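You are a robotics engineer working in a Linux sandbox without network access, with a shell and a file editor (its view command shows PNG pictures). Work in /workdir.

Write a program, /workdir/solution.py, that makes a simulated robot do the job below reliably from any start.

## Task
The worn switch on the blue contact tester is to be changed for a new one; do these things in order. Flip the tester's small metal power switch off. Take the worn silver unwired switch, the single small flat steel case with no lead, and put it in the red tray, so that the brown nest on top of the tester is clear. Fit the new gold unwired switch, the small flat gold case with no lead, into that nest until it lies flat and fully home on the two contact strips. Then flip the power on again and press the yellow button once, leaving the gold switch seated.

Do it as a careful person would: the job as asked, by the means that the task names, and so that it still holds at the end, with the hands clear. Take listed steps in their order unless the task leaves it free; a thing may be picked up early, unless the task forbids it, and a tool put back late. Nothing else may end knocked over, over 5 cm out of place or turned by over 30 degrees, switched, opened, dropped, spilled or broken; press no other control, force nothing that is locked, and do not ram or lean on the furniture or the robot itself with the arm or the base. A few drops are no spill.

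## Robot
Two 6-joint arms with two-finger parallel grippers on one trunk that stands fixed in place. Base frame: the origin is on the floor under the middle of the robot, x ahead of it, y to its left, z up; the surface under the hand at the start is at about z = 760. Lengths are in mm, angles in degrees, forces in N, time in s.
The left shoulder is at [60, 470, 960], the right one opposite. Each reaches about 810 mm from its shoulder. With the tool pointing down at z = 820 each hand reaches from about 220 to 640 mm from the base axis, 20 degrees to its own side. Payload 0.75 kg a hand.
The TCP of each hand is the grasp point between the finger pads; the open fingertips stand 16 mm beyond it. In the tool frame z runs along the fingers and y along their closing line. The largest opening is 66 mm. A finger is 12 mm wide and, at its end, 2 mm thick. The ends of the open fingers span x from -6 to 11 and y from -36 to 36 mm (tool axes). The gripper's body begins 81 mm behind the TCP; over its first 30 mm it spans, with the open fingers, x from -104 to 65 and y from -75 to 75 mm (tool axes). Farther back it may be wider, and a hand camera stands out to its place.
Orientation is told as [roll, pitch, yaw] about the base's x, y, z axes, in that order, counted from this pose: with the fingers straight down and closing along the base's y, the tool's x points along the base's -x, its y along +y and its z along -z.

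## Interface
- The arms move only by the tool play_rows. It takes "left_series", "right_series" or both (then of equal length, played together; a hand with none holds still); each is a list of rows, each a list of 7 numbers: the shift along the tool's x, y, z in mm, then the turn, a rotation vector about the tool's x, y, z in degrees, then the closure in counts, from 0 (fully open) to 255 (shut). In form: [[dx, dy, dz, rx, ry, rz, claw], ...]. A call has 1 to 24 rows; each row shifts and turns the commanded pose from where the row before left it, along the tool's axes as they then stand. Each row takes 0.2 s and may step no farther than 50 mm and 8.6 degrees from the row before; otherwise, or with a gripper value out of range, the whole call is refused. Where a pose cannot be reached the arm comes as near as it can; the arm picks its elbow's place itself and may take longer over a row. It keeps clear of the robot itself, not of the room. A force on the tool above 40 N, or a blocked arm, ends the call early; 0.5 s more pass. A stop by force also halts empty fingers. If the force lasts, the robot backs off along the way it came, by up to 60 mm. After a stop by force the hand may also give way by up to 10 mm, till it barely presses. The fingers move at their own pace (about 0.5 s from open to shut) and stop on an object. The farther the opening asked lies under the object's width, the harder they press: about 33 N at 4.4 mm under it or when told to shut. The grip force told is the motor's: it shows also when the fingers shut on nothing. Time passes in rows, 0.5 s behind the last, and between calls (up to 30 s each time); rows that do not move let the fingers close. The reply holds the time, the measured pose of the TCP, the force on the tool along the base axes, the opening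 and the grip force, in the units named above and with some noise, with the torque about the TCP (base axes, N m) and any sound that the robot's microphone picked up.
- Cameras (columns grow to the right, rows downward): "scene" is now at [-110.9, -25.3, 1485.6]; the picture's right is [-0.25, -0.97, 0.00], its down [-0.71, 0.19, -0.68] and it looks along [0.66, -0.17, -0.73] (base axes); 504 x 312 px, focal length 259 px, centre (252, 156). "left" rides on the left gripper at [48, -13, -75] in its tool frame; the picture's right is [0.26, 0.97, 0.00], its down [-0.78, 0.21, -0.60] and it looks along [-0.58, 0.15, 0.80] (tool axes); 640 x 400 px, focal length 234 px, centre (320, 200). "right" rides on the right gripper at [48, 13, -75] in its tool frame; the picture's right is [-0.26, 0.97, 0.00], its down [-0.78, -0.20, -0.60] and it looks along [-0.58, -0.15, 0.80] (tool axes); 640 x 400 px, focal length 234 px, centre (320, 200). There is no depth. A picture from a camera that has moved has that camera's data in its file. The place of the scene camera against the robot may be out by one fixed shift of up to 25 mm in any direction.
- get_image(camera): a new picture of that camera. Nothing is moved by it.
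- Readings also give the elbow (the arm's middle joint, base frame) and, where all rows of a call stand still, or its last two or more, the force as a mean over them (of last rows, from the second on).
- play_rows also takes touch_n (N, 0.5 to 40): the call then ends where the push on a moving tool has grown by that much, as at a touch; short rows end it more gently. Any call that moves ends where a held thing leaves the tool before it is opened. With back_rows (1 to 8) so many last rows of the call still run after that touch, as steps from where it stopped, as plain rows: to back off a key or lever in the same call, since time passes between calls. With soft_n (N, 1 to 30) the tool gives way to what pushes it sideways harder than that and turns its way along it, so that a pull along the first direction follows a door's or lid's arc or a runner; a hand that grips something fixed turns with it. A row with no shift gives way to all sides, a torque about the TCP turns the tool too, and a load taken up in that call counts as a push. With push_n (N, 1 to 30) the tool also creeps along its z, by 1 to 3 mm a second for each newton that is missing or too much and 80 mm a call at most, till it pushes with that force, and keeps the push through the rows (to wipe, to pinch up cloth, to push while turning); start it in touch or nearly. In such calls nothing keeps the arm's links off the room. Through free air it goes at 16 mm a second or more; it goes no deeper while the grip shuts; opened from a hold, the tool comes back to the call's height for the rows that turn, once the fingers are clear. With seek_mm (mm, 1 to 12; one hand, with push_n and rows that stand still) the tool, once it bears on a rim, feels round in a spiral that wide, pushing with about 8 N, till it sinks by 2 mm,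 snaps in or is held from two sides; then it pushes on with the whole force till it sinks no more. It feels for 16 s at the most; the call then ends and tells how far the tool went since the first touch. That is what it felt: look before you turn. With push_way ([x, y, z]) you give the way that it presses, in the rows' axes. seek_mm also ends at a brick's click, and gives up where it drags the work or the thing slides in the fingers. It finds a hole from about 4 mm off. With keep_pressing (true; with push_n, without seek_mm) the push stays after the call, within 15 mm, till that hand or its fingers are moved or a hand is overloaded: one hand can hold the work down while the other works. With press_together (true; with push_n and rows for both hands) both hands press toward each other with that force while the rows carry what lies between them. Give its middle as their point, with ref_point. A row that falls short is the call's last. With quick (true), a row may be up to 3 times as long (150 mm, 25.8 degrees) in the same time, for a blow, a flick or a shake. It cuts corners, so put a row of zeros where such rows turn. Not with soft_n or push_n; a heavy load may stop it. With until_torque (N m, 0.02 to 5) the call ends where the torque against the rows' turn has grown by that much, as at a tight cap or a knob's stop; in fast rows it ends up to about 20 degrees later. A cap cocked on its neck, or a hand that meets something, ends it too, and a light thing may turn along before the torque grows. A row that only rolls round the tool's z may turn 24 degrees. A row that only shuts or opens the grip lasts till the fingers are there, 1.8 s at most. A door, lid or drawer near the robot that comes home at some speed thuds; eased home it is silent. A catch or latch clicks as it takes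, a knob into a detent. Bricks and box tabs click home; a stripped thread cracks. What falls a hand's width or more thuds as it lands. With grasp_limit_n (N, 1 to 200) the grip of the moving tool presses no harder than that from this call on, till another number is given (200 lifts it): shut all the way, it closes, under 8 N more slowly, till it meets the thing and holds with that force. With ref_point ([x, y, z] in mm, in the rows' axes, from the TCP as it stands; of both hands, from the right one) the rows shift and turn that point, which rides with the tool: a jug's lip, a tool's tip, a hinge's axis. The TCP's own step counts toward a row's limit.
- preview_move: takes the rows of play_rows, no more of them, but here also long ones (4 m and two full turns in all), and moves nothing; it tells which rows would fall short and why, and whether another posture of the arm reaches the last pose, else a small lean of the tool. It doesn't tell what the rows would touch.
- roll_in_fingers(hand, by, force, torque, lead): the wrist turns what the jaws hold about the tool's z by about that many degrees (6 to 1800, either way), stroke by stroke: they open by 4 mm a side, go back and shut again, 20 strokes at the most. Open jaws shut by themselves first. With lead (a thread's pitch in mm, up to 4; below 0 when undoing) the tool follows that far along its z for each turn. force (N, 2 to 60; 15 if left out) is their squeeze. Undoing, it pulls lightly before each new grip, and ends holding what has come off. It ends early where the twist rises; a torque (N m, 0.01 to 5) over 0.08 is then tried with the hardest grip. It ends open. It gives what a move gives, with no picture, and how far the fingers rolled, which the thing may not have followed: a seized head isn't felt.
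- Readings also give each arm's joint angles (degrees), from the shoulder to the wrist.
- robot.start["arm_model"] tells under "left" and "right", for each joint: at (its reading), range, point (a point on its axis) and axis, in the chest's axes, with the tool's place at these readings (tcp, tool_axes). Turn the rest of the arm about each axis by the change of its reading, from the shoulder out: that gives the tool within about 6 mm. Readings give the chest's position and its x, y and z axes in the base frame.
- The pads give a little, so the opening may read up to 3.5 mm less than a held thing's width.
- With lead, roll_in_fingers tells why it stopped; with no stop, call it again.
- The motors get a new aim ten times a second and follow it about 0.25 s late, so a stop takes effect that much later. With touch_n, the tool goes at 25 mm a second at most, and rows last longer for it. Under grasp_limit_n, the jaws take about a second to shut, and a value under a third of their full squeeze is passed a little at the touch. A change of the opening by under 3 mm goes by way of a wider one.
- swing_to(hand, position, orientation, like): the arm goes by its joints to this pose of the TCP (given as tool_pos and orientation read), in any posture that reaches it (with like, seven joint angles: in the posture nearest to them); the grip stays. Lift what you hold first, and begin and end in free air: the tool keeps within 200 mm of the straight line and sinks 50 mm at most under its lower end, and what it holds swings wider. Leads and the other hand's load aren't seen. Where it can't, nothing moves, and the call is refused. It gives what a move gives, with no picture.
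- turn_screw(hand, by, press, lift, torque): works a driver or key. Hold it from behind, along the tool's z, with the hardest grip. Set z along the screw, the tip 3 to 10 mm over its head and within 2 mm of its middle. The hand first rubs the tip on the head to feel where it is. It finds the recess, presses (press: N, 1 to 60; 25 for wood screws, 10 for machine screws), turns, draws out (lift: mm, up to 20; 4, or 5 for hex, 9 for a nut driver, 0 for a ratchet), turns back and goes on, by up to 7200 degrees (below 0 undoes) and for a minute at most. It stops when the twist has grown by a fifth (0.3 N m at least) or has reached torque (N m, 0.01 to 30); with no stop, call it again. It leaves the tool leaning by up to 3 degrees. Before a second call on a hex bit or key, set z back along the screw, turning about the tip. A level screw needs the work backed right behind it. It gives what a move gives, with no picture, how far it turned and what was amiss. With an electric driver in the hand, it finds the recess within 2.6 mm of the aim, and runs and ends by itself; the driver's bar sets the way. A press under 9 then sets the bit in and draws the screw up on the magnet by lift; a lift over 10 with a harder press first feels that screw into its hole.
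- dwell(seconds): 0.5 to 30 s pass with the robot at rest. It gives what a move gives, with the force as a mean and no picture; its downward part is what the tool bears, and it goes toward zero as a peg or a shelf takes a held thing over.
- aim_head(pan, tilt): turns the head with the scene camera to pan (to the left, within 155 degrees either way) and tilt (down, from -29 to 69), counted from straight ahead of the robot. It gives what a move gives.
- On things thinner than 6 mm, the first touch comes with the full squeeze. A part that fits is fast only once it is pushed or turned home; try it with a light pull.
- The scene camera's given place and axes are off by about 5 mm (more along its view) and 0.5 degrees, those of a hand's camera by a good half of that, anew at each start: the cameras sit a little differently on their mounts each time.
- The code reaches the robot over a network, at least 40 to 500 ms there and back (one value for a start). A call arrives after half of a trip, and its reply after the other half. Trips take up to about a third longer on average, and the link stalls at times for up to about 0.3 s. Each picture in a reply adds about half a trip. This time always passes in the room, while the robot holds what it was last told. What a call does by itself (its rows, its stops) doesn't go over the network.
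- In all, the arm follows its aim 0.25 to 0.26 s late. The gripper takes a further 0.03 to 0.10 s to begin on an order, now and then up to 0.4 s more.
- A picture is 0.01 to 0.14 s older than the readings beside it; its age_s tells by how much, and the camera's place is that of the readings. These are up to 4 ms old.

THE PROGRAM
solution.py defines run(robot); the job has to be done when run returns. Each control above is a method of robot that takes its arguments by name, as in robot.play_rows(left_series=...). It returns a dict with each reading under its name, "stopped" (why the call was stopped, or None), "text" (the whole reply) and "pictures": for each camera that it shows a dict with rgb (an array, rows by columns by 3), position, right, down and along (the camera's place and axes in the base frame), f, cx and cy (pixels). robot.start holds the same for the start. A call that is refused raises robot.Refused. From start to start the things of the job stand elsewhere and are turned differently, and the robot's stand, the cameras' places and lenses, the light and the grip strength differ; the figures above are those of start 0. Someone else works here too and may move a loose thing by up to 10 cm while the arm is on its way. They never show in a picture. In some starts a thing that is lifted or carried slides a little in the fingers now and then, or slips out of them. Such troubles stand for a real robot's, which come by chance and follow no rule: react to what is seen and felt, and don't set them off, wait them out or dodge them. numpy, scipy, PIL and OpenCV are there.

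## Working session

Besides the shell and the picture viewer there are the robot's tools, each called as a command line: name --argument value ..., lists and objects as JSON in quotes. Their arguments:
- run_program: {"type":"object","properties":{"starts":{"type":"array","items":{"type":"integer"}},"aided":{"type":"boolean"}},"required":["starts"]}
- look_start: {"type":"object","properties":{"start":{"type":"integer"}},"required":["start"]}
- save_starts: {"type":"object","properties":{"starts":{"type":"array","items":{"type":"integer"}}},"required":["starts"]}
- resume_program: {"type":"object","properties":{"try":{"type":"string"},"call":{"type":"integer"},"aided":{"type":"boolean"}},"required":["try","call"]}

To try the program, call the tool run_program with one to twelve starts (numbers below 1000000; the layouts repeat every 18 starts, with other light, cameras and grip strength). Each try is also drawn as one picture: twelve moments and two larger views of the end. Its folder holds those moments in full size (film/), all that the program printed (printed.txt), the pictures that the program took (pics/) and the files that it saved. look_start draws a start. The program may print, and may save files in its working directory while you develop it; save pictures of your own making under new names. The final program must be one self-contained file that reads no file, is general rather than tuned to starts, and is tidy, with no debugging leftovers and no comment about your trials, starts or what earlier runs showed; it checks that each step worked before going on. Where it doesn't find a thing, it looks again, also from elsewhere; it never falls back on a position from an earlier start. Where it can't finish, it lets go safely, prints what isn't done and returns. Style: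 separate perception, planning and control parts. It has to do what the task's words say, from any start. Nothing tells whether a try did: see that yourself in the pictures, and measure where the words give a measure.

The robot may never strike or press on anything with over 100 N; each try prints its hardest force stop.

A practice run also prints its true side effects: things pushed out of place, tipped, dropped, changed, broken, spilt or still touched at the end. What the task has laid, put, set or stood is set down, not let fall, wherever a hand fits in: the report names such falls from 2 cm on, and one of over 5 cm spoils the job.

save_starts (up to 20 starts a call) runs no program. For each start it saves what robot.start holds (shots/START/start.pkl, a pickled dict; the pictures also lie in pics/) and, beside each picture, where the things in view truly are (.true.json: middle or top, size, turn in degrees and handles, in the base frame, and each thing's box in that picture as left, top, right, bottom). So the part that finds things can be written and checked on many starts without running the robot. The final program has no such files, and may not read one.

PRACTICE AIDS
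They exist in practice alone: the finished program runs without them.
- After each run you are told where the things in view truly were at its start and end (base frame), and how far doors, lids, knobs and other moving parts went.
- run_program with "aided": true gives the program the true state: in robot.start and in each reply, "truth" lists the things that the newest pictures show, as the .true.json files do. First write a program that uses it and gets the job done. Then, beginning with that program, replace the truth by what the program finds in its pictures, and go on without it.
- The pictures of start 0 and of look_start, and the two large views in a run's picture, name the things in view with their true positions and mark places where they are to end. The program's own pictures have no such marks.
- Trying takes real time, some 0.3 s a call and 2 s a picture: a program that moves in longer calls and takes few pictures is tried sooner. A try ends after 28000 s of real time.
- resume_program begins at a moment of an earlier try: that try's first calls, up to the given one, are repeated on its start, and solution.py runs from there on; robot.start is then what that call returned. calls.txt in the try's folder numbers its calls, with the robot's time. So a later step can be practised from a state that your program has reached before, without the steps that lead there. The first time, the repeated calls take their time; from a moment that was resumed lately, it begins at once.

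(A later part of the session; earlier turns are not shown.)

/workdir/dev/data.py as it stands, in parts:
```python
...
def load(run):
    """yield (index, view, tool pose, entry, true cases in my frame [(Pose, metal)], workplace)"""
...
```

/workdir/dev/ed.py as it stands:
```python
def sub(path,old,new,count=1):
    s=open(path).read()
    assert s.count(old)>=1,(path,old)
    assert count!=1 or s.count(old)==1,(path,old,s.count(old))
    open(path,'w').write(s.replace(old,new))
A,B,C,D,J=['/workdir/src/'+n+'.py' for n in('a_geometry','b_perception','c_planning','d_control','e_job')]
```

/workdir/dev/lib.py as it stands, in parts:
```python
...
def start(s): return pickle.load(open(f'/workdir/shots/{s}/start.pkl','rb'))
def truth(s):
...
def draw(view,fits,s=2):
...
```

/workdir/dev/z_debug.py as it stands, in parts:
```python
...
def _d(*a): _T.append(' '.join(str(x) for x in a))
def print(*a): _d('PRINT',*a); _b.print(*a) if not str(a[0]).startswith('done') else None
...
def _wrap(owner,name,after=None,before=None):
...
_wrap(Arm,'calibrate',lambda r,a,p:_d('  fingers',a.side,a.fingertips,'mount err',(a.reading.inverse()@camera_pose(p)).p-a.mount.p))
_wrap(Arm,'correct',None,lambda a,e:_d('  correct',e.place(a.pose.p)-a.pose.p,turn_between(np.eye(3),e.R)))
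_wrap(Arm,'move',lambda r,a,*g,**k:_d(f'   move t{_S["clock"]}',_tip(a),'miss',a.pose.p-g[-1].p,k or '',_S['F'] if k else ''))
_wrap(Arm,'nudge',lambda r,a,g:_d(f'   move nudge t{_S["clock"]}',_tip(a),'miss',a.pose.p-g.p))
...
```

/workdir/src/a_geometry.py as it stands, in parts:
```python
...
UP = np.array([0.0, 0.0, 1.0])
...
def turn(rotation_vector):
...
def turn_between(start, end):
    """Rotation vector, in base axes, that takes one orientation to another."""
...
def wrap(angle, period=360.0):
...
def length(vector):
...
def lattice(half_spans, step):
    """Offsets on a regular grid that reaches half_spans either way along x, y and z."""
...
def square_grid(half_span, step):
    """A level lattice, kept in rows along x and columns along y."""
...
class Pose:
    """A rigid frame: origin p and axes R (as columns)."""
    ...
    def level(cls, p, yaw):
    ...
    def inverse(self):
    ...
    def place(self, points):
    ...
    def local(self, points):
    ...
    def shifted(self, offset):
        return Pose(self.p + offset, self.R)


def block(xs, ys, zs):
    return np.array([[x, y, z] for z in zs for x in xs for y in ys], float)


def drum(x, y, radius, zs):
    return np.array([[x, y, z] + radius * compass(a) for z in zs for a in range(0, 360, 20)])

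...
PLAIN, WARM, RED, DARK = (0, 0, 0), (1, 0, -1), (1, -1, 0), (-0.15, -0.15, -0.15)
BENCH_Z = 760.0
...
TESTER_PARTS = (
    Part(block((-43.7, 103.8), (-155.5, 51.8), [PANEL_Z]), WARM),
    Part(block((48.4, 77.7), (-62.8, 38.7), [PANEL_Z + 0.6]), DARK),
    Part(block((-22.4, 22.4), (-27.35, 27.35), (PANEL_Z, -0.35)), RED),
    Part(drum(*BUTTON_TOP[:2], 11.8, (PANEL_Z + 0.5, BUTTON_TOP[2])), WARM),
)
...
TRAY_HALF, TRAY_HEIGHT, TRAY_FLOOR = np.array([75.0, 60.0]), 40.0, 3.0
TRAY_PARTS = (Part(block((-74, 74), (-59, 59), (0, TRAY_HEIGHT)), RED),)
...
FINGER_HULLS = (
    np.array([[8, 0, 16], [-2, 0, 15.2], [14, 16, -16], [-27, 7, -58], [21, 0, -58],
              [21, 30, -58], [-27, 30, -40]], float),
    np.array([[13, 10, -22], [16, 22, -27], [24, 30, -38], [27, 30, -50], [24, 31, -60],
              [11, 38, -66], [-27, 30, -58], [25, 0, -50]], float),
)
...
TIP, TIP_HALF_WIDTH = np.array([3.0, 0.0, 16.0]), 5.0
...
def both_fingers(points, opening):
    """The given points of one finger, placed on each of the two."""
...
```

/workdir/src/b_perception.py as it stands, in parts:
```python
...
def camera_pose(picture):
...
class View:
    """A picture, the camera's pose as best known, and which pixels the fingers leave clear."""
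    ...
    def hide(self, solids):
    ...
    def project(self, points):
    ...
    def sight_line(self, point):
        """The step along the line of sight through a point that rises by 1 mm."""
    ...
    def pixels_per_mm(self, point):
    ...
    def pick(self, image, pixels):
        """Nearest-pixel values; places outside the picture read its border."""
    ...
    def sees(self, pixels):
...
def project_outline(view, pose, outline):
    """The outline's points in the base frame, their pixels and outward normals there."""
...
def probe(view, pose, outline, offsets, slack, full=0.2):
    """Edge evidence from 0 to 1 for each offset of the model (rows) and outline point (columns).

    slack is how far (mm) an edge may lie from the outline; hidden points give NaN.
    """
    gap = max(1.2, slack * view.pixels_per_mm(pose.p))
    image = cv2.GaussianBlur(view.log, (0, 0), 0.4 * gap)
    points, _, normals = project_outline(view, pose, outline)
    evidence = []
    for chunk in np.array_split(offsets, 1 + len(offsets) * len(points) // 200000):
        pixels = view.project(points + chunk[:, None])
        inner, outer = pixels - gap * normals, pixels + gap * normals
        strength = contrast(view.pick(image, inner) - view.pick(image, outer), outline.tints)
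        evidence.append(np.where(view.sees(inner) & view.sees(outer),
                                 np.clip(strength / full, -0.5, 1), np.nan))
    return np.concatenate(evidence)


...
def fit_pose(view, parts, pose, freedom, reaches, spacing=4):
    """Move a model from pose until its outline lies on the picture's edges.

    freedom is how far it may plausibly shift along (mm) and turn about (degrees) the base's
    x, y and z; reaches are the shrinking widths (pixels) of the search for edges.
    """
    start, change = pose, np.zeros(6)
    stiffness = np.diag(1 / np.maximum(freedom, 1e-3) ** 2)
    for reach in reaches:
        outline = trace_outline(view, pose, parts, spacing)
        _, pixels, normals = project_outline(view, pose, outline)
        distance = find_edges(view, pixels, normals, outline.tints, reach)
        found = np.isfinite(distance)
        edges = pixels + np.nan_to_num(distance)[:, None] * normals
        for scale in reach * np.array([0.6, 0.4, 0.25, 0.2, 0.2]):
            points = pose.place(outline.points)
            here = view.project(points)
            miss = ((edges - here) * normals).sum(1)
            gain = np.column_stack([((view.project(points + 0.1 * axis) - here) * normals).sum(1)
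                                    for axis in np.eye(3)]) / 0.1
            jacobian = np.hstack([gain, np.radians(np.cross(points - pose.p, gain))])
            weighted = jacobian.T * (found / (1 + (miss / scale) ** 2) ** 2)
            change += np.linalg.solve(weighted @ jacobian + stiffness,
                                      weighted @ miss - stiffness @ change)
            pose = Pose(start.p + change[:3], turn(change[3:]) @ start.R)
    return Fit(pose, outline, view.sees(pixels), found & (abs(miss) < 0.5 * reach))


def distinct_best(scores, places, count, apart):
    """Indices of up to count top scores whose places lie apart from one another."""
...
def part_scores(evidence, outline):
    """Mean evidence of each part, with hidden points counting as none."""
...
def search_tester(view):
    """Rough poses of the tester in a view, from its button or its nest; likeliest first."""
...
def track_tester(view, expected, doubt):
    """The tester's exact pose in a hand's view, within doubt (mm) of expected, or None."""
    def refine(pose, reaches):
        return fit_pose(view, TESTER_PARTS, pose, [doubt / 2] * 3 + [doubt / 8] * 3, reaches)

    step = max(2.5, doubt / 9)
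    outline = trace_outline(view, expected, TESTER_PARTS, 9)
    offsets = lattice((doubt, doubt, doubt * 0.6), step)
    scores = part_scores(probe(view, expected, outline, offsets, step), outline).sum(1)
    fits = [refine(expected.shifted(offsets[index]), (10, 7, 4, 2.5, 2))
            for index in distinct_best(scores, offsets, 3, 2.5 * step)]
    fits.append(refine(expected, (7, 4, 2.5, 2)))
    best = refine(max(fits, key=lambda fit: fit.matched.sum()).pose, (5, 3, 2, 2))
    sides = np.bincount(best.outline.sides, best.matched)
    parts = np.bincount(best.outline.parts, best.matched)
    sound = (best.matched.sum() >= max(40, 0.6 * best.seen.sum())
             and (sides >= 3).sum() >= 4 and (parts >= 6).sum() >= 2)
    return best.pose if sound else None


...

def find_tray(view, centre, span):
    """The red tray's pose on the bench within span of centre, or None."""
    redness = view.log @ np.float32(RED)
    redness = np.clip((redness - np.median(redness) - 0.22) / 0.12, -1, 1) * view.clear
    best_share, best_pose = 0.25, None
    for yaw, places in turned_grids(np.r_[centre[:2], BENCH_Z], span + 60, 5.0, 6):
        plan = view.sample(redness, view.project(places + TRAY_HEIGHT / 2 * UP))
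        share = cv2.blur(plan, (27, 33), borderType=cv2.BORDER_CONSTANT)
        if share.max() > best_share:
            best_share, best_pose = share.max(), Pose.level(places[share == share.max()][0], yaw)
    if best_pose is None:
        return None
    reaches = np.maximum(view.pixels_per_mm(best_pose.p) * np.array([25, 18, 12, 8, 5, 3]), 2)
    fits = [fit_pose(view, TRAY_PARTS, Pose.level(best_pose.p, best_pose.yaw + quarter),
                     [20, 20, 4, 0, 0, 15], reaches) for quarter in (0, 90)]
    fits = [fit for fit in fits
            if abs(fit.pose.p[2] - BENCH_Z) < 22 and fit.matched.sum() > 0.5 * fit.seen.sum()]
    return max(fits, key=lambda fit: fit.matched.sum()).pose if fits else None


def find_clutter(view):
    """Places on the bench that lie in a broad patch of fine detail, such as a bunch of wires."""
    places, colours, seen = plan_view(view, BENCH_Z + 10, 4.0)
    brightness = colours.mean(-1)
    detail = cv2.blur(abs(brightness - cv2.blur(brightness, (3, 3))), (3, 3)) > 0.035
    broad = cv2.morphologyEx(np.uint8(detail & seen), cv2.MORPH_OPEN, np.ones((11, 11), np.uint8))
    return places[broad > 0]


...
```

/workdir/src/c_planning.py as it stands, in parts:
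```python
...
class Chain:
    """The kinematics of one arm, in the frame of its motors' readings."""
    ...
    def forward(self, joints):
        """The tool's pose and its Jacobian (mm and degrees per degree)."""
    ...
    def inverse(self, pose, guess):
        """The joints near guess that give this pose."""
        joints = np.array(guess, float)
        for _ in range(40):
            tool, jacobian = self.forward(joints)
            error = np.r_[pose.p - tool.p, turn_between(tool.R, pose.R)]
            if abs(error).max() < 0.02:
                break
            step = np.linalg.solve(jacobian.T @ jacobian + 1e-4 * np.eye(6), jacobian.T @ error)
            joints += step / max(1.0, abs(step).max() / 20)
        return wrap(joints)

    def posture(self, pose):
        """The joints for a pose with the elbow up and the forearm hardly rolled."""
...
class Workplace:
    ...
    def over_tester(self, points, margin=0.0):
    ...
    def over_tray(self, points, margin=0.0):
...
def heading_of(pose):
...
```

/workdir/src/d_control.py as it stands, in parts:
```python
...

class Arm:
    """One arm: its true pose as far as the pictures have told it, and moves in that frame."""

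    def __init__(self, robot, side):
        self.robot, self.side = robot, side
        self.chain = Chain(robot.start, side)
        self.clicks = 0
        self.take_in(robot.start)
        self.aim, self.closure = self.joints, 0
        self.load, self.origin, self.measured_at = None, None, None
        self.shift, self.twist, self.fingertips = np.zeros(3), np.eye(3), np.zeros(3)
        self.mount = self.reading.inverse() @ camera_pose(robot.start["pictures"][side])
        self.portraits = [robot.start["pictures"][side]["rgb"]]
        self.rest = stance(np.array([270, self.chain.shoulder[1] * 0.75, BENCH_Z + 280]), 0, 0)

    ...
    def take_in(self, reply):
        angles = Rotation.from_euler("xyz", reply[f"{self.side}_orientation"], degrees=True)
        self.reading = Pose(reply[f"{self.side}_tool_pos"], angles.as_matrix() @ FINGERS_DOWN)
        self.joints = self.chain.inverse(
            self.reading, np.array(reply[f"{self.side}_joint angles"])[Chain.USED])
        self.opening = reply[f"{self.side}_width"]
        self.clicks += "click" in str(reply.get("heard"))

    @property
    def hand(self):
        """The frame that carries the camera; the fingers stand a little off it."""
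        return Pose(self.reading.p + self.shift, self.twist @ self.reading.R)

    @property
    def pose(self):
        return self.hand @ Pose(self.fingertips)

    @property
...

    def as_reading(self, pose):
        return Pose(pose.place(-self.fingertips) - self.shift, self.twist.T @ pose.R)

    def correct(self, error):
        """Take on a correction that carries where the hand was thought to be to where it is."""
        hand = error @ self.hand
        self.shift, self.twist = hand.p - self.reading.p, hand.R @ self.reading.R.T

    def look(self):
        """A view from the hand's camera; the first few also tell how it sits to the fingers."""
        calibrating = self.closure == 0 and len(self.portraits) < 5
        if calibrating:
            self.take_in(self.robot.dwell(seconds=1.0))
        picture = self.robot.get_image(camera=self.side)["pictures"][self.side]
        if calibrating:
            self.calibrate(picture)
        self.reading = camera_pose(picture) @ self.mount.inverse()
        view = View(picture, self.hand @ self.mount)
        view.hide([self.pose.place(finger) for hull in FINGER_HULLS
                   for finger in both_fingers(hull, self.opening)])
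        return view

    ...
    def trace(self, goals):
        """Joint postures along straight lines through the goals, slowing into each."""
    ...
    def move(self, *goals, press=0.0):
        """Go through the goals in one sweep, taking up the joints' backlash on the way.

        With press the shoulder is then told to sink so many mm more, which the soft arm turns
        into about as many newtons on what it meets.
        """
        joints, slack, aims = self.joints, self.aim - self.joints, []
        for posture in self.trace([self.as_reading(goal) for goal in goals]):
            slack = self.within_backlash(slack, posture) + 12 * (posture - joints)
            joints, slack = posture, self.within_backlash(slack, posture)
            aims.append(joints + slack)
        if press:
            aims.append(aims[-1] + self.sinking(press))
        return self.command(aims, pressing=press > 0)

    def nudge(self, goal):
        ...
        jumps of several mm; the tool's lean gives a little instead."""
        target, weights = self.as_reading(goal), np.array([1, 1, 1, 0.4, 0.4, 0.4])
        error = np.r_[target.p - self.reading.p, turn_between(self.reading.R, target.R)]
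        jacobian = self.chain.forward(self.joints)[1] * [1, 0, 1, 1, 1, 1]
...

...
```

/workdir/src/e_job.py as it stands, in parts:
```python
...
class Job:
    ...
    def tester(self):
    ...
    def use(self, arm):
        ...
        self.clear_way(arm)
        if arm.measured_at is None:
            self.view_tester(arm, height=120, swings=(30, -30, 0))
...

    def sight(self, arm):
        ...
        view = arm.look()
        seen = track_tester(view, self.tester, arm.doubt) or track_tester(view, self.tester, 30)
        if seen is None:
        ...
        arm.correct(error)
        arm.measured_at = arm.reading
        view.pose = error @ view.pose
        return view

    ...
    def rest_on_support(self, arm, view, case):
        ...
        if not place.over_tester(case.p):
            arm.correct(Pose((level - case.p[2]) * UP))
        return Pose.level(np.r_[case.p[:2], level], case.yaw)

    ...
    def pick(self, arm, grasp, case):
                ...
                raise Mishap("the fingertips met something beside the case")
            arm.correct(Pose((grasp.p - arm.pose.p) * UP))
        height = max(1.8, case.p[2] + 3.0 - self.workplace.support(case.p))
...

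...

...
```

```bash
cd /workdir; python3 - <<'E'
exec(open('/workdir/dev/ed.py').read())
sub(D,'''class Arm:
''','''class Calibration:
    """How an arm's true pose departs from its readings, learnt from sightings of the tester.

    The unknowns are the zeros of the six joints, the camera's seat on the hand and the place of
    the shoulder.  An error is a shift and a turn of the hand, in base axes.
    """

    SPREAD = np.array([2.5, 0.5, 0.5, 2, 2, 2, 2, 2, 2, 0.3, 0.3, 0.3, 18, 18, 2])
    NOISE = np.array([1, 1, 1, 0.25, 0.25, 0.25])

    def __init__(self, chain):
        self.chain, self.sightings = chain, []
        self.unknowns, self.covariance = np.zeros(15), np.diag(self.SPREAD ** 2)
        self.remainder = np.zeros(6)

    def sensitivity(self, joints):
        tool, jacobian = self.chain.forward(joints)
        return np.hstack([jacobian, np.kron(np.eye(2), tool.R), np.eye(6, 3)])

    def error(self, joints):
        return self.sensitivity(joints) @ self.unknowns + self.remainder

    def doubt(self, joints):
        """How far (mm) the hand may truly be from where it is reckoned to be."""
        gain = self.sensitivity(joints)[:3]
        return min(45.0, 3 + 2.5 * np.trace(gain @ self.covariance @ gain.T) ** 0.5)

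    def learn(self, joints, error):
        """Fit the unknowns anew to all sightings, giving little weight to stray ones."""
        self.sightings.append((self.sensitivity(joints) / self.NOISE[:, None], error / self.NOISE))
        gains, errors = map(np.array, zip(*self.sightings))
        weights = np.ones(len(errors))
        for _ in range(5):
            self.covariance = np.linalg.inv(np.einsum("n,nij,nik", weights, gains, gains)
                                            + np.diag(self.SPREAD ** -2))
            self.unknowns = self.covariance @ np.einsum("n,nij,ni", weights, gains, errors)
            weights = 1 / (1 + ((gains @ self.unknowns - errors) ** 2).mean(1) / 2)
        self.remainder += error - self.error(joints)


class Arm:
''')
sub(D,"""        self.chain = Chain(robot.start, side)
""","""        self.chain = Chain(robot.start, side)
        self.calibration = Calibration(self.chain)
""")
sub(D,"self.load, self.origin, self.measured_at = None, None, None","self.load, self.origin = None, None")
sub(D,"self.shift, self.twist, self.fingertips = np.zeros(3), np.eye(3), np.zeros(3)","self.fingertips = np.zeros(3)")
sub(D,"""        self.opening = reply[f"{self.side}_width"]
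""","""        self.error = self.calibration.error(self.joints)
        self.opening = reply[f"{self.side}_width"]
""")
sub(D,"return Pose(self.reading.p + self.shift, self.twist @ self.reading.R)","return self.reading.displaced(self.error)")
s=open(D).read()
a=s.index('    @property\n    def doubt(self):'); b=s.index('    @property\n    def holding')
s=s[:a]+s[b:]
a=s.index('    def as_reading(self, pose):'); b=s.index('    def look(self):')
s=s[:a]+'''    def as_reading(self, pose):
        """The reading that stands for a true pose, going by the error in the present posture."""
        return (pose @ Pose(-self.fingertips)).displaced(-self.error)

    def reading_at(self, pose):
        """The reading that stands for a true pose, going by the error in the posture there."""
        error = self.calibration.error(self.chain.posture(self.as_reading(pose)))
        return (pose @ Pose(-self.fingertips)).displaced(-error)

    def correct(self, correction):
        """Learn from a correction that carries the hand from its reckoned pose to its true one."""
        self.error = self.reading.displacement_to(correction @ self.hand)
        self.calibration.learn(self.joints, self.error)

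    def correct_height(self, rise):
        self.calibration.remainder[2] += rise
        self.error = self.calibration.error(self.joints)

'''+s[b:]
s=s.replace("self.trace([self.as_reading(goal) for goal in goals])","self.trace([self.reading_at(goal) for goal in goals])")
s=s.replace("error = np.r_[target.p - self.reading.p, turn_between(self.reading.R, target.R)]","error = self.reading.displacement_to(target)")
open(D,'w').write(s)
sub(A,"""        return Pose(self.p + offset, self.R)
""","""        return Pose(self.p + offset, self.R)

    def displaced(self, step):
        \"\"\"The pose after a shift (first three numbers) and a turn about its origin (last three).\"\"\"
        return Pose(self.p + step[:3], turn(step[3:]) @ self.R)

    def displacement_to(self, other):
        return np.r_[other.p - self.p, turn_between(self.R, other.R)]
""")
sub(B,"pose = Pose(start.p + change[:3], turn(change[3:]) @ start.R)","pose = start.displaced(change)")
sub(C,"error = np.r_[pose.p - tool.p, turn_between(tool.R, pose.R)]","error = tool.displacement_to(pose)")
sub(J,"if arm.measured_at is None:","if len(arm.calibration.sightings) < 2:")
sub(J,"        arm.measured_at = arm.reading\n","")
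sub(J,"        seen = track_tester(view, self.tester, arm.doubt) or","        doubt = arm.calibration.doubt(arm.joints)\n        seen = track_tester(view, self.tester, doubt) or")
sub(J,"arm.correct(Pose((level - case.p[2]) * UP))","arm.correct_height(level - case.p[2])")
sub(J,"arm.correct(Pose((grasp.p - arm.pose.p) * UP))","arm.correct_height(grasp.p[2] - arm.pose.p[2])")
sub('/workdir/dev/z_debug.py',"_wrap(Arm,'move',","_wrap(Arm,'correct_height',None,lambda a,e:_d(f'  correct z {e:.1f}'))\n_wrap(Arm,'move',")
sub('/workdir/dev/z_debug.py',"turn_between(np.eye(3),e.R)))","turn_between(np.eye(3),e.R),f'doubt {a.calibration.doubt(a.joints):.0f}'))")
E
cat > dev/t33.py <<'E'
exec(open('/workdir/dev/data.py').read())
# tray views: every look in which the true tray's middle is within 260 mm of the camera
out=[]
for run in sorted(glob.glob('runs/01[5789]_start*')+glob.glob('runs/02*_start*')):
    if not os.path.exists(run+'/log.pkl'): continue
    for i,v,tool,e,cases,W in load(run):
        if any(t['name']=='parts tray' for t in e['truth']) and W.over_tray(tool.place(TIP),70) and tool.p[2]>850:
            out.append(dict(run=run,i=i,e=e,tray=(W.tray.p,W.tray.R),tool=(tool.p,tool.R)))
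pickle.dump(out,open('dev/trays.pkl','wb')); print(len(out))
E
python3 dev/t33.py; cat dev/t14.py
```

```text
64
exec(open('dev/lib.py').read())
ims=[]
for s in range(18):
    st=start(s); T=truth(s); t0=time.time()
    v=View(st['pictures']['scene'],camera_pose(st['pictures']['scene']))
    P=search_tester(v); n=np.array(T['tester nest']['top'])+[0,0,2]
    out=f"{s} "+' '.join(f"{(p.p-n)[:2].round()} {p.yaw:.0f}" for p in P)+f' t{time.time()-t0:.1f}'
    off=n-P[0].p if length(n-P[0].p)<50 else 0*n
    v.pose=v.pose.shifted(off)
    t0=time.time();tr=find_tray(v,np.array([400,0,0]),400)
    out+=f" | tray {None if tr is None else ((tr.p-T['red parts tray']['top'])[:2].round(),round(wrap(tr.yaw-T['red parts tray']['yaw'],180)))} t{time.time()-t0:.1f}"
    g=find_spots(v,764,WARM,30,40); d=length((g-T['gold']['centre'])[:,:2]); out+=f' | gold rank {d.argmin()} {d.min():.0f}'
    C=find_clutter(v); print(out,len(C))
    if s in(0,4,8,9,14,17):
        im=v.rgb.astype(np.uint8).copy()
        for q in v.project(C[::2]).astype(int): im[min(q[1],311),min(q[0],503)]=(255,0,255)
        for q in v.project(g[:d.argmin()+1]).astype(int): cv2.circle(im,tuple(q),6,(0,255,0))
        ims.append(im[...,::-1])
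cv2.imwrite('dev/a.png',np.vstack([np.hstack(ims[:3]),np.hstack(ims[3:])]))
```

```bash
cd /workdir; python3 - <<'E'
exec(open('/workdir/dev/ed.py').read())
s=open(B).read()
a=s.index('def find_tray('); b=s.index('def find_clutter')
s=s[:a]+'''def tray_votes(view, places):
    """For points of a view, 1 where they are red like the tray, -1 where not, 0 where hidden."""
    redness = cv2.blur(view.log @ np.float32(RED), (3, 3))
    votes = np.clip((redness - np.median(redness) - 0.2) / 0.1, -1, 1) * view.clear
    return view.pick(votes, view.project(places))


def silhouette_sums(rays, votes, steps):
    """The sum of the votes of the rays that meet the tray, for its middle at each pair of steps.

    A ray is a row of points in the tray's axes.  Those inside the tray follow one another, so
    their number less that of such pairs of neighbours is 1 for a ray that meets it.
    """
    inside = abs(rays[..., :2, None] - steps) < TRAY_HALF[:, None]
    terms = np.concatenate([inside, inside[:, 1:] & inside[:, :-1]], axis=1).astype(np.float32)
    signs = np.where(np.arange(terms.shape[1]) < inside.shape[1], 1, -1)
    weighted = terms[:, :, 0] * np.float32(np.outer(votes, signs))[..., None]
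    return np.tensordot(weighted, terms[:, :, 1], ((0, 1), (0, 1)))


def find_tray(view, expected, span):
    """The red tray's pose within span of where it is expected, or None.

    Where the view leaves it open, the pose nearest to the expected one is taken.
    """
    places = np.r_[expected.p[:2], BENCH_Z + TRAY_HEIGHT / 2] + square_grid(span + 60, 6.0)
    cover = cv2.blur(np.maximum(tray_votes(view, places), 0), (21, 21), borderType=cv2.BORDER_CONSTANT)
    if cover.max() < 0.3:
        return None
    middle = places[cover == cover.max()][0]
    places = middle + lattice((180, 180, 0), 6.0)
    votes = tray_votes(view, places)
    rises = np.linspace(-0.5, 0.5, 5)[:, None] * TRAY_HEIGHT
    rays = np.array([place + rises * view.sight_line(place) for place in places[votes != 0]])

    scores, poses = [], []
    for yaw in np.arange(0, 180, 6) + expected.yaw:
        axes = Pose.level(np.r_[middle[:2], BENCH_Z], yaw)
        centres = axes.place(square_grid(60, 4.0))
        score = silhouette_sums(axes.local(rays), votes[votes != 0], np.arange(-60, 61, 4.0))
        score -= 0.4 * (np.minimum(length(centres - expected.p), 60) + abs(wrap(yaw - expected.yaw, 180)) / 2)
        scores.append(score.max())
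        poses.append(Pose.level(centres[score == score.max()][0], yaw))
    rough = poses[np.argmax(scores)]
    reaches = np.maximum(view.pixels_per_mm(rough.p) * np.array([8, 6, 4, 3]), 2)
    fit = fit_pose(view, TRAY_PARTS, rough, [3, 3, 0.5, 0, 0, 3], reaches)
    global DBG; DBG=(rough,max(scores),fit.matched.sum()/fit.seen.sum(),fit.seen.mean(),fit)
    return fit.pose if fit.matched.sum() > 0.5 * fit.seen.sum() else None


'''+s[b:]
open(B,'w').write(s)
E
cat > dev/t34.py <<'E'
exec(open('/workdir/dev/lib.py').read())
rng=np.random.default_rng(0); ims=[]
for d in pickle.load(open('dev/trays.pkl','rb')):
    e=d['e']; T=Pose(*d['tray']); tool=Pose(*d['tool'])
    v=View(dict(rgb=e['rgb'],f=e['f'],cx=e['c'][0]+.5,cy=e['c'][1]+.5),Pose(*e['pose']))
    v.hide([tool.place(f) for h in FINGER_HULLS for f in both_fingers(h,e['opening'])])
    ex=Pose.level(T.p+np.r_[rng.normal(0,35,2),0],T.yaw+rng.normal(0,10)); t0=time.time(); DBG=None
    r=find_tray(v,ex,140)
    f=lambda p:f'{(p.p-T.p).round()} {wrap(p.yaw-T.yaw,180):.0f}'
    if DBG is None: print(d['run'][5:],d['i'],'none'); continue
    print(d['run'][5:],d['i'],f'h{heading_of(tool):.0f}',f(DBG[0]),'->',f(DBG[4].pose),f's{DBG[1]:.0f} m{DBG[2]:.2f} seen{DBG[3]:.2f}','' if r else 'REJ',f'{time.time()-t0:.1f}s' if d['i']==14 else '')
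E
OMP_NUM_THREADS=1 python3 dev/t34.py | sed -E 's/ +/ /g; s/\. / /g; s/\.\]/]/g'
```

```text
015_start0 19 h-0 [ 7 -6 -0] 0 -> [ 9 -4 1] -0 s288 m0.82 seen0.70 
015_start0 20 h-0 [ 6 -7 -0] -2 -> [ 5 -3 0] 0 s558 m0.91 seen0.81 
015_start1 9 h0 [ 5 -20 -0] -1 -> [ 5 -23 -0] -2 s335 m0.57 seen0.74 
015_start1 10 h0 [ 5 -24 -0] 0 -> [ 5 -26 -0] -2 s461 m0.48 seen0.82 REJ 
015_start4 1 none
015_start4 3 none
015_start4 4 none
015_start4 11 h0 [-29 21 -0] -2 -> [-32 21 0] -1 s339 m0.83 seen0.72 
015_start4 12 h0 [-22 22 -0] -1 -> [-23 24 0] -0 s515 m0.68 seen0.80 
015_start4 43 h-55 [-10 -25 -0] 86 -> [-12 -29 0] 90 s106 m0.89 seen0.22 
015_start4 44 h-55 [-12 -13 -0] 4 -> [-11 -9 -0] -0 s166 m0.86 seen0.25 
015_start5 9 h-15 [-7 20 0] -2 -> [-8 21 -0] -0 s247 m0.80 seen0.78 
015_start5 10 h-15 [-7 18 0] -4 -> [-9 19 -0] -1 s572 m0.84 seen0.83 
015_start6 1 none
015_start6 3 none
015_start6 4 none
015_start6 9 h-0 [10 -6 0] 4 -> [ 7 -6 1] 1 s360 m0.89 seen0.79 
015_start6 10 h0 [ 9 -7 0] 1 -> [ 6 -5 0] 1 s535 m0.81 seen0.83 
015_start8 14 h0 [-5 3 -0] -2 -> [-9 4 0] -1 s295 m0.97 seen0.70 0.1s
015_start8 15 h0 [-3 2 -0] -1 -> [-6 4 0] 0 s589 m0.78 seen0.87 
017_start1 12 h-30 [ -3 -22 0] -1 -> [ -1 -20 -0] 1 s381 m0.39 seen0.66 REJ 
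017_start1 13 h-30 [ -3 -23 0] -3 -> [ -5 -21 -0] -4 s364 m0.31 seen0.63 REJ 
017_start1 14 h0 [ 6 -21 0] 0 -> [ 7 -19 -0] -2 s451 m0.53 seen0.79 0.2s
017_start5 9 h-30 [-12 19 0] 1 -> [-11 16 -0] -0 s356 m0.76 seen0.69 
017_start5 10 h-30 [-10 16 0] 0 -> [-7 16 -2] -0 s382 m0.84 seen0.66 
017_start5 11 h-15 [-8 19 0] -3 -> [-9 20 -0] -0 s570 m0.80 seen0.83 
017_start6 1 none
017_start6 3 none
017_start6 4 none
017_start6 9 h-0 [12 -4 -0] -1 -> [ 9 -5 1] 1 s412 m0.70 seen0.71 
017_start6 10 h0 [ 7 -2 -0] 2 -> [ 9 -5 1] 1 s463 m0.85 seen0.59 
017_start6 11 h0 [ 9 -9 -0] -2 -> [10 -8 1] 0 s532 m0.61 seen0.83 
017_start6 30 none
017_start6 31 none
017_start9 14 h30 [-4 4 -0] -3 -> [-1 6 1] -1 s323 m0.87 seen0.55 0.1s
017_start9 15 h30 [-1 6 -0] 0 -> [-4 4 1] -1 s299 m0.89 seen0.68 
017_start9 16 h30 [-51 -11 -0] 0 -> [-54 -11 1] -1 s343 m0.86 seen0.46 
017_start9 17 h30 [-3 8 -0] 2 -> [-1 7 -1] -1 s343 m0.94 seen0.62 
017_start9 18 h30 [-3 7 -0] 2 -> [-5 6 -1] -1 s312 m0.80 seen0.70 
017_start9 22 h30 [-39 -5 -0] -0 -> [-45 -6 -1] -1 s320 m0.82 seen0.46 
017_start9 23 h30 [-4 7 -0] 1 -> [-3 7 -1] -1 s331 m1.00 seen0.44 
017_start9 24 h30 [-37 -2 -0] -2 -> [-38 -4 -1] -0 s328 m0.76 seen0.46 
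017_start9 25 h30 [-42 -8 -0] 0 -> [-43 -6 -1] -1 s328 m0.82 seen0.44 
017_start9 26 h30 [-3 4 -0] -3 -> [-3 7 -1] -1 s321 m1.01 seen0.48 
017_start9 30 h30 [-4 7 -0] -0 -> [-3 7 -1] -1 s318 m1.01 seen0.44 
017_start9 31 h0 [-4 6 -0] -0 -> [-5 6 0] -1 s570 m0.94 seen0.95 
018_start10 9 h-0 [ 13 -16 -0] 3 -> [ 14 -16 0] 3 s239 m0.58 seen0.34 
018_start10 10 none
018_start10 14 h30 [ 14 -12 -0] -1 -> [ 14 -11 -0] -1 s372 m0.89 seen0.68 0.1s
018_start10 15 h30 [13 -9 -0] -1 -> [ 14 -10 -0] -1 s415 m0.58 seen0.63 
018_start10 16 h-0 [ 11 -12 -0] -2 -> [ 10 -11 -0] -1 s527 m0.75 seen0.83 
018_start12 9 h-90 [-3 -3 -0] -3 -> [-1 -4 0] 1 s162 m0.74 seen0.70 
018_start12 10 h-31 [-6 -8 -0] 0 -> [-9 -6 2] 1 s445 m0.96 seen0.50 
018_start12 11 h-30 [-5 -7 -0] 3 -> [-6 -5 0] 0 s506 m0.83 seen0.75 
018_start13 16 h-0 [ 0 4 -0] 0 -> [-0 5 -0] 1 s531 m0.87 seen0.80 
018_start14 1 none
018_start14 11 h-90 [ 9 -6 -0] 5 -> [ 8 -6 -0] 0 s249 m0.76 seen0.69 
018_start14 12 h-30 [ 4 -8 -0] 4 -> [ 8 -8 0] 1 s349 m0.72 seen0.68 
018_start14 13 h-90 [ 8 -7 -0] 3 -> [ 8 -5 -0] 0 s287 m0.74 seen0.63 
018_start14 14 h-30 [ 9 -13 -0] 4 -> [ 6 -11 1] 0 s339 m0.93 seen0.74 0.1s
018_start14 15 h-90 [ 8 -3 -0] 0 -> [ 8 -5 -0] 0 s234 m0.78 seen0.70 
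018_start14 16 h-0 [ 12 -12 -0] -1 -> [ 11 -10 -0] 0 s274 m0.72 seen0.42 
018_start7 9 h-90 [-7 -1 -0] -2 -> [-4 -0 -0] 1 s282 m0.84 seen0.70 
018_start7 10 h-30 [-15 -6 -0] -1 -> [-17 -4 -0] -1 s504 m0.80 seen0.66 
```

```bash
cd /workdir; python3 - <<'E'
exec(open('/workdir/dev/ed.py').read())
s=open(B).read()
a=s.index('    rough = poses[np.argmax(scores)]\n'); b=s.index('def find_clutter')
s=s[:a]+'''    global DBG; DBG=max(scores)
    return poses[np.argmax(scores)] if max(scores) > 140 else None


'''+s[b:]
open(B,'w').write(s)
E
cat > dev/t34.py <<'E'
exec(open('/workdir/dev/lib.py').read())
rng=np.random.default_rng(0); ims=[]; last=None
for d in pickle.load(open('dev/trays.pkl','rb')):
    e=d['e']; T=Pose(*d['tray']); tool=Pose(*d['tool'])
    v=View(dict(rgb=e['rgb'],f=e['f'],cx=e['c'][0]+.5,cy=e['c'][1]+.5),Pose(*e['pose']))
    v.hide([tool.place(f) for h in FINGER_HULLS for f in both_fingers(h,e['opening'])])
    if e['opening']<28: v.hide([tool.place(block((-11,18),(-12,12),(9,21)))])
    ex=Pose.level(T.p+np.r_[rng.normal(0,35,2),0],T.yaw+rng.normal(0,10)); t0=time.time(); DBG=None
    r=find_tray(v,ex,140)
    f=lambda p:f'{(p.p-T.p)[:2].round().astype(int)} {wrap(p.yaw-T.yaw,180):.0f}'
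    if d['run']!=last: print('\n'+d['run'][5:],end=' '); last=d['run']
    if DBG is not None: print(d['i'],r and f(r),f's{DBG:.0f}',end=' | ')
print()
for s in range(18):
    st=start(s); T=truth(s)
    v=View(st['pictures']['scene'],camera_pose(st['pictures']['scene']))
    P=search_tester(v); n=np.array(T['tester nest']['top'])+[0,0,2]
    off=n-P[0].p if length(n-P[0].p)<50 else 0*n
    v.pose=v.pose.shifted(off); tr=find_tray(v,Pose([400,0,760]),400)
    print(s,off[:2].round(),f'yaw {P[0].yaw:.1f}',tr and ((tr.p-T['red parts tray']['top'])[:2].round(),round(wrap(tr.yaw-T['red parts tray']['yaw'],180))),round(DBG),end=' | ')
E
OMP_NUM_THREADS=1 python3 dev/t34.py | sed -E 's/ +/ /g; s/\. / /g; s/\.\]/]/g; s/array//g'
```

```text
015_start0 19 [ 7 -6] 0 s300 | 20 [ 6 -7] -2 s558 | 
015_start1 9 [ 5 -20] -1 s340 | 10 [ 5 -24] 0 s461 | 
015_start4 11 [-30 22] -2 s376 | 12 [-22 22] -1 s515 | 43 None s106 | 44 [-12 -13] 4 s166 | 
015_start5 9 [ 4 21] 4 s297 | 10 [-7 18] -4 s572 | 
015_start6 9 [ 6 -5] 4 s357 | 10 [ 9 -7] 1 s535 | 
015_start8 14 [-5 3] -2 s297 | 15 [-3 2] -1 s589 | 
017_start1 12 [ 0 -30] -1 s363 | 13 [ 1 -28] 3 s357 | 14 [ 6 -21] 0 s451 | 
017_start5 9 [-8 16] 1 s373 | 10 [-10 16] 0 s386 | 11 [-8 19] -3 s570 | 
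017_start6 9 [14 -7] 5 s440 | 10 [11 -4] 2 s482 | 11 [ 9 -9] -2 s532 | 
017_start9 14 [-4 4] -3 s315 | 15 [-1 6] 0 s299 | 16 [-39 -7] 0 s310 | 17 [-3 8] 2 s336 | 18 [-3 7] 2 s311 | 22 [-1 7] -0 s319 | 23 [-4 7] 1 s320 | 24 [-15 2] -2 s312 | 25 [-31 -5] 0 s316 | 26 [-3 4] -3 s316 | 30 [-2 6] -0 s309 | 31 [-4 6] -0 s570 | 
018_start10 9 [ 13 -16] 3 s239 | 14 [ 14 -12] -1 s397 | 15 [13 -9] -1 s434 | 16 [ 11 -12] -2 s527 | 
018_start12 9 [-3 -3] -3 s174 | 10 [-6 -8] 0 s445 | 11 [-5 -7] 3 s506 | 
018_start13 16 [0 4] 0 s531 | 
018_start14 11 [ 9 -6] 5 s272 | 12 [ 8 -7] 4 s363 | 13 [ 8 -7] 3 s309 | 14 [ 13 -11] 4 s386 | 15 [ 8 -7] 0 s257 | 16 [ 12 -12] -1 s274 | 
018_start7 9 [-7 -1] -2 s274 | 10 [-15 -6] -1 s504 | 
0 [-6 -4] yaw -1.9 (([ 4., -2]), 0) 534 | 1 [-16 -2] yaw -2.3 (([-2., -6]), 0) 542 | 2 [-9 0] yaw -1.9 (([ 2., -6]), 0) 532 | 3 [-3 0] yaw -0.1 (([ 4., -6]), 0) 542 | 4 [-31 -19] yaw 2.5 (([ 6., -0]), 0) 584 | 5 [ -8 -10] yaw 0.6 (([ 4., -8]), 0) 546 | 6 [-5 -5] yaw -0.3 (([ 8., -12]), 0) 545 | 7 [-26 -1] yaw -2.5 (([ -2., -12]), 0) 548 | 8 [-26 -7] yaw -1.8 (([ 5., -12]), 2) 601 | 9 [-13 -8] yaw -3.0 (([-4., -5]), 1) 585 | 10 [ 0 -1] yaw -1.0 (([-2., -4]), 0) 538 | 11 [-4 1] yaw -1.9 (([ 0., -4]), 0) 586 | 12 [-1 -7] yaw -1.7 (([ 4., -8]), 0) 546 | 13 [-8 -6] yaw 1.0 (([ 3., -8]), -2) 578 | 14 [0 0] yaw 18.4 (([4., 2]), 0) 537 | 15 [-15 -2] yaw 0.3 (([ 5., -4]), 6) 530 | 16 [-20 -4] yaw -3.1 (([-1., -7]), -4) 562 | 17 [0 0] yaw -4.3 (([7., 2]), 3) 565 | 
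```

```bash
cd /workdir; cat > dev/t35.py <<'E'
exec(open('/workdir/dev/lib.py').read())
run=sys.argv[1]; idx=[int(a) for a in sys.argv[2].split(',')]
L=pickle.load(open(run+'/log.pkl','rb')); T=Pose(*pickle.load(open(run+'/tester.pkl','rb')))
ims=[]; _fp=fit_pose
def fit_pose(*a,**k):
    global LAST; LAST=_fp(*a,**k); return LAST
for i in idx:
    e=L[i]; v=View(dict(rgb=e['rgb'],f=e['f'],cx=e['c'][0]+.5,cy=e['c'][1]+.5),Pose(*e['pose'])); tool=v.pose@Pose(*e['tool_cam'])
    v.hide([tool.place(f) for h in FINGER_HULLS for f in both_fingers(h,e['opening'])])
    r=track_tester(v,T,float(sys.argv[3])); b=LAST; err=T@b.pose.inverse()
    print(i,r is not None,err.place(tool.p)-tool.p,turn_between(np.eye(3),err.R),b.matched.sum(),b.seen.sum(),np.bincount(b.outline.parts,b.matched),np.bincount(b.outline.parts,b.seen))
    ims.append(draw(v,[b],1)[::-1,::-1,::-1])
cv2.imwrite('dev/a.png',np.hstack(ims))
E
python3 dev/t35.py runs/018_start11 3,6 30; grep -c "TRACK FAIL" runs/018*/trace.txt; grep -h -B1 "TRACK FAIL" runs/018_start{7,10,12,13,14}/trace.txt | grep look
```

```text
3 False [-12.51  15.41  13.18] [ 0.79 -0.52  1.09] 107 196 [68. 30.  0.  9.] [95. 52.  0. 49.]
6 False [-1.83 17.28 11.46] [-1.14  1.72 -1.18] 101 170 [81. 16.  0.  4.] [95. 49.  0. 26.]
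runs/018_start10/trace.txt:0
runs/018_start11/trace.txt:16
runs/018_start12/trace.txt:0
runs/018_start13/trace.txt:2
runs/018_start14/trace.txt:0
runs/018_start7/trace.txt:0
 look#25 l tip[  -6.5 -115.4   29.2] h-59 l14 w65.8
```

View /workdir/dev/a.png

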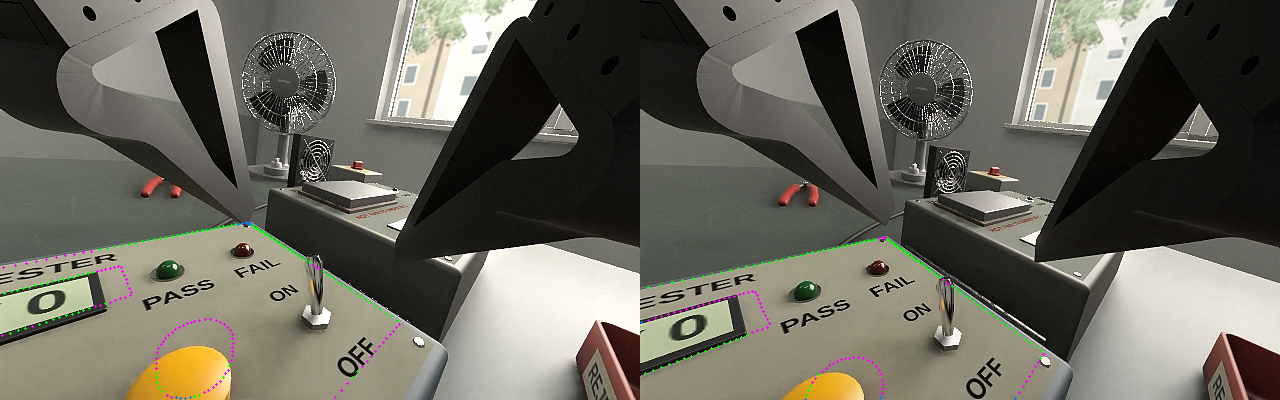

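```bash
cd /workdir; python3 - <<'E'
exec(open('/workdir/dev/ed.py').read())
sub(B,"""    scores = part_scores(probe(view, expected, outline, offsets, step), outline).sum(1)
    fits = [refine(expected.shifted(offsets[index]), (10, 7, 4, 2.5, 2))
            for index in distinct_best(scores, offsets, 3, 2.5 * step)]
    fits.append(refine(expected, (7, 4, 2.5, 2)))
    best = refine(max(fits, key=lambda fit: fit.matched.sum()).pose, (5, 3, 2, 2))
""","""    scores = part_scores(probe(view, expected, outline, offsets, step) - 0.3, outline).sum(1)
    fits = [refine(expected.shifted(offsets[index]), (10, 7, 4, 2.5, 2))
            for index in distinct_best(scores, offsets, 5, 2 * step)]
    fits.append(refine(expected, (7, 4, 2.5, 2)))
    best = max(fits, key=lambda fit: fit.matched.sum() - 0.4 * fit.seen.sum())
    best = refine(best.pose, (5, 3, 2, 2))
""")
E
python3 dev/t35.py runs/018_start11 3,4,6,7,9,10,12,13 30; python3 dev/t35.py runs/018_start13 25 30
cat > dev/t36.py <<'E'
exec(open('/workdir/dev/data.py').read())
# tracker under perturbation, on logged views that were tracked
rng=np.random.default_rng(1); res=[]; t0=time.time()
for run in sys.argv[2:]:
    for i,v,tool,e,cases,W in load(run):
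        if i==0 or not W.over_tester(tool.place(TIP),60) or i%2: continue
        ref=track_tester(v,W.tester,4)
        if ref is None or length(ref.p-W.tester.p)>1.5: continue
        d=float(sys.argv[1]); err=Pose(tool.p).displaced(np.r_[rng.normal(0,d/3,3)*[1,1,.6],rng.normal(0,d/25,3)])@Pose(-tool.p)
        r=track_tester(v,err@ref,d) or track_tester(v,err@ref,30)
        x=np.nan if r is None else length((ref@r.inverse()).place(tool.place(TIP))-tool.place(TIP)); res.append(x)
        if not x<2: print(run[5:],i,round(x,1),end=' | ')
res=np.array(res); print('\n',len(res),np.isnan(res).sum(),(res>2).sum(),np.nanpercentile(res,[50,90,99]),time.time()-t0)
E
export OMP_NUM_THREADS=1; python3 dev/t36.py 25 runs/017_start{1,5,6,9} runs/018_start{7,10} & python3 dev/t36.py 12 runs/017_start{1,5,6,9} runs/018_start{12,13,14}; wait
```

```text
3 False [-0.01 13.83 10.01] [-0.63  0.78 -0.67] 101 177 [80. 15.  0.  6.] [95. 46.  0. 36.]
4 False [-9.53 14.13  9.7 ] [ 0.59 -0.8   1.69] 93 188 [60. 23.  0. 10.] [83. 46.  0. 59.]
6 False [-9.28 13.2  10.44] [ 0.26 -0.26  1.1 ] 91 174 [78. 12.  0.  1.] [94. 49.  0. 31.]
7 False [-4.67 13.2   7.62] [0.14 0.05 1.19] 92 187 [62. 20.  0. 10.] [82. 42.  0. 63.]
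9 True [-3.46 10.33  7.78] [ 0.16 -0.16  0.98] 117 171 [82. 32.  0.  3.] [95. 48.  0. 28.]
10 False [-2.38 13.64  7.47] [-0.37  0.23  0.67] 90 188 [62. 16.  0. 12.] [82. 42.  0. 64.]
12 False [-0.28 14.72  9.55] [-0.92  1.12 -0.69] 100 173 [80. 16.  0.  4.] [96. 47.  0. 30.]
13 False [-5.08 13.89  7.89] [-0.13 -0.05  0.74] 91 186 [60. 18.  0. 13.] [81. 42.  0. 63.]
25 False [ 4.3  -5.64  4.45] [ 3.96 -0.61  0.5 ] 95 219 [78. 10.  0.  7.] [100.  81.   0.  38.]
017_start6 28 3.0 | 
 80 0 1 [0.01 0.03 0.74] 21.55920934677124
017_start5 4 nan | 017_start5 20 nan | 017_start6 28 3.0 | 017_start9 4 nan | 018_start7 4 nan | 018_start10 4 nan | 
 71 5 1 [0.01 0.04 1.1 ] 34.312255859375
```

```bash
cd /workdir; cat > dev/t37.py <<'E'
exec(open('/workdir/dev/lib.py').read())
run=sys.argv[1]; idx=[int(a) for a in sys.argv[2].split(',')]
L=pickle.load(open(run+'/log.pkl','rb')); T=Pose(*pickle.load(open(run+'/tester.pkl','rb')))
ims=[]; rng=np.random.default_rng(0)
for i in idx:
    e=L[i]; v=View(dict(rgb=e['rgb'],f=e['f'],cx=e['c'][0]+.5,cy=e['c'][1]+.5),Pose(*e['pose'])); tool=v.pose@Pose(*e['tool_cam'])
    v.hide([tool.place(f) for h in FINGER_HULLS for f in both_fingers(h,e['opening'])])
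    fits=[fit_pose(v,TESTER_PARTS,T.shifted(rng.normal(0,6,3)),[15]*3+[4]*3,(40,30,24,16,10,7,4,2.5,2)) for _ in range(40)]
    b=max(fits,key=lambda f:f.matched.sum()-.4*f.seen.sum()); err=T@b.pose.inverse()
    print(i,err.place(tool.p)-tool.p,turn_between(np.eye(3),err.R),b.matched.sum(),b.seen.sum(),np.bincount(b.outline.parts,b.matched),np.bincount(b.outline.parts,b.seen),sum(length(f.pose.p-b.pose.p)<2 for f in fits))
    ims.append(draw(v,[b],1)[::-1,::-1,::-1])
cv2.imwrite('dev/a.png',np.hstack(ims[:2]))
E
python3 dev/t37.py runs/018_start11 3,4,6,7,9; cp dev/a.png dev/b.png; python3 dev/t37.py runs/018_start13 25;  cp dev/b.png dev/a.png
```

```text
3 [4.96 5.43 4.82] [ 0.05 -0.53  1.2 ] 146 168 [92. 23.  0. 31.] [95. 38.  0. 35.] 22
4 [5.5  5.48 4.24] [ 0.2  -0.61  1.11] 142 170 [77. 13.  0. 52.] [82. 33.  0. 55.] 22
6 [3.53 5.42 3.75] [ 0.19 -0.13  1.01] 137 157 [89. 26.  0. 22.] [95. 41.  0. 21.] 24
7 [4.06 5.76 3.73] [ 0.46 -0.15  1.24] 147 173 [79. 19.  0. 49.] [81. 33.  0. 59.] 14
9 [3.62 5.97 4.08] [ 0.06 -0.11  1.02] 147 164 [92. 30.  0. 25.] [97. 42.  0. 25.] 28
25 [ 4.73 -0.95  2.8 ] [ 0.01 -0.22  0.2 ] 213 219 [98. 80.  2. 33.] [97. 80.  0. 42.] 31
```

View /workdir/dev/a.png

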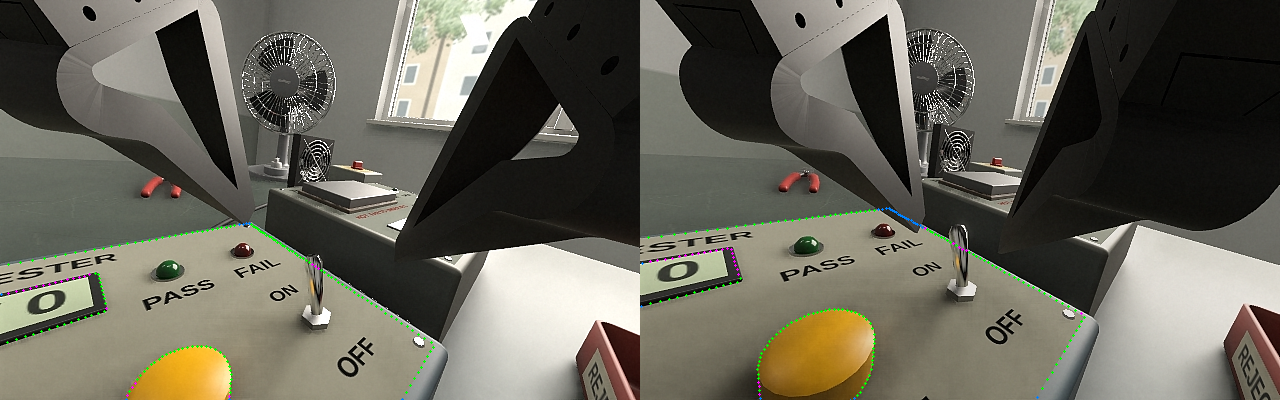

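```bash
cd /workdir; python3 - <<'E'
exec(open('/workdir/dev/ed.py').read())
sub(B,"""    gap = max(1.2, slack * view.pixels_per_mm(pose.p))
    image = cv2.GaussianBlur(view.log, (0, 0), 0.4 * gap)
    points, _, normals = project_outline(view, pose, outline)
""","""    points, pixels, normals = project_outline(view, pose, outline)
    middle = np.average(points, axis=0, weights=view.sees(pixels) + 1e-3)
    gap = max(1.2, slack * view.pixels_per_mm(middle))
    image = cv2.GaussianBlur(view.log, (0, 0), 0.4 * gap)
""")
sub(B,"""    fits.append(refine(expected, (7, 4, 2.5, 2)))
""","""    fits += [refine(expected, (30, 22, 15, 10, 7, 4, 2.5, 2)[first:]) for first in (0, 4)]
""")
E
python3 dev/t35.py runs/018_start11 3,4,6,7,9,10,12,13 30; python3 dev/t35.py runs/018_start13 25 30
export OMP_NUM_THREADS=1; python3 dev/t36.py 25 runs/017_start{1,5,6,9} runs/018_start{7,10} & python3 dev/t36.py 12 runs/017_start{1,5,6,9} runs/018_start{12,13,14}; wait
```

```text
3 True [4.96 5.43 4.82] [ 0.05 -0.53  1.2 ] 145 168 [92. 22.  0. 31.] [95. 38.  0. 35.]
4 True [5.44 5.76 4.58] [ 0.36 -0.46  1.45] 141 171 [77. 20.  0. 44.] [82. 35.  0. 54.]
6 True [3.52 5.41 3.76] [ 0.19 -0.13  1.02] 137 157 [89. 26.  0. 22.] [95. 41.  0. 21.]
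7 True [4.06 5.76 3.73] [ 0.46 -0.15  1.24] 147 174 [79. 19.  0. 49.] [81. 34.  0. 59.]
9 True [3.63 5.99 4.09] [ 0.06 -0.11  1.01] 145 164 [92. 28.  0. 25.] [97. 42.  0. 25.]
10 True [4.42 5.72 3.59] [ 0.18 -0.32  0.82] 153 178 [78. 14.  0. 61.] [82. 35.  0. 61.]
12 True [3.92 6.01 3.98] [ 0.   -0.22  1.  ] 138 165 [86. 25.  0. 27.] [96. 40.  0. 29.]
13 True [4.53 6.03 3.77] [ 0.3  -0.21  1.15] 143 173 [76. 19.  0. 48.] [80. 33.  0. 60.]
25 True [ 4.73 -0.96  2.8 ] [ 0.02 -0.22  0.2 ] 212 219 [98. 80.  2. 32.] [97. 80.  0. 42.]
017_start6 28 3.0 | 
 80 0 1 [0.01 0.04 0.69] 33.411415100097656
017_start6 28 3.0 | 
 71 0 1 [0.01 0.04 0.95] 38.14276742935181
```

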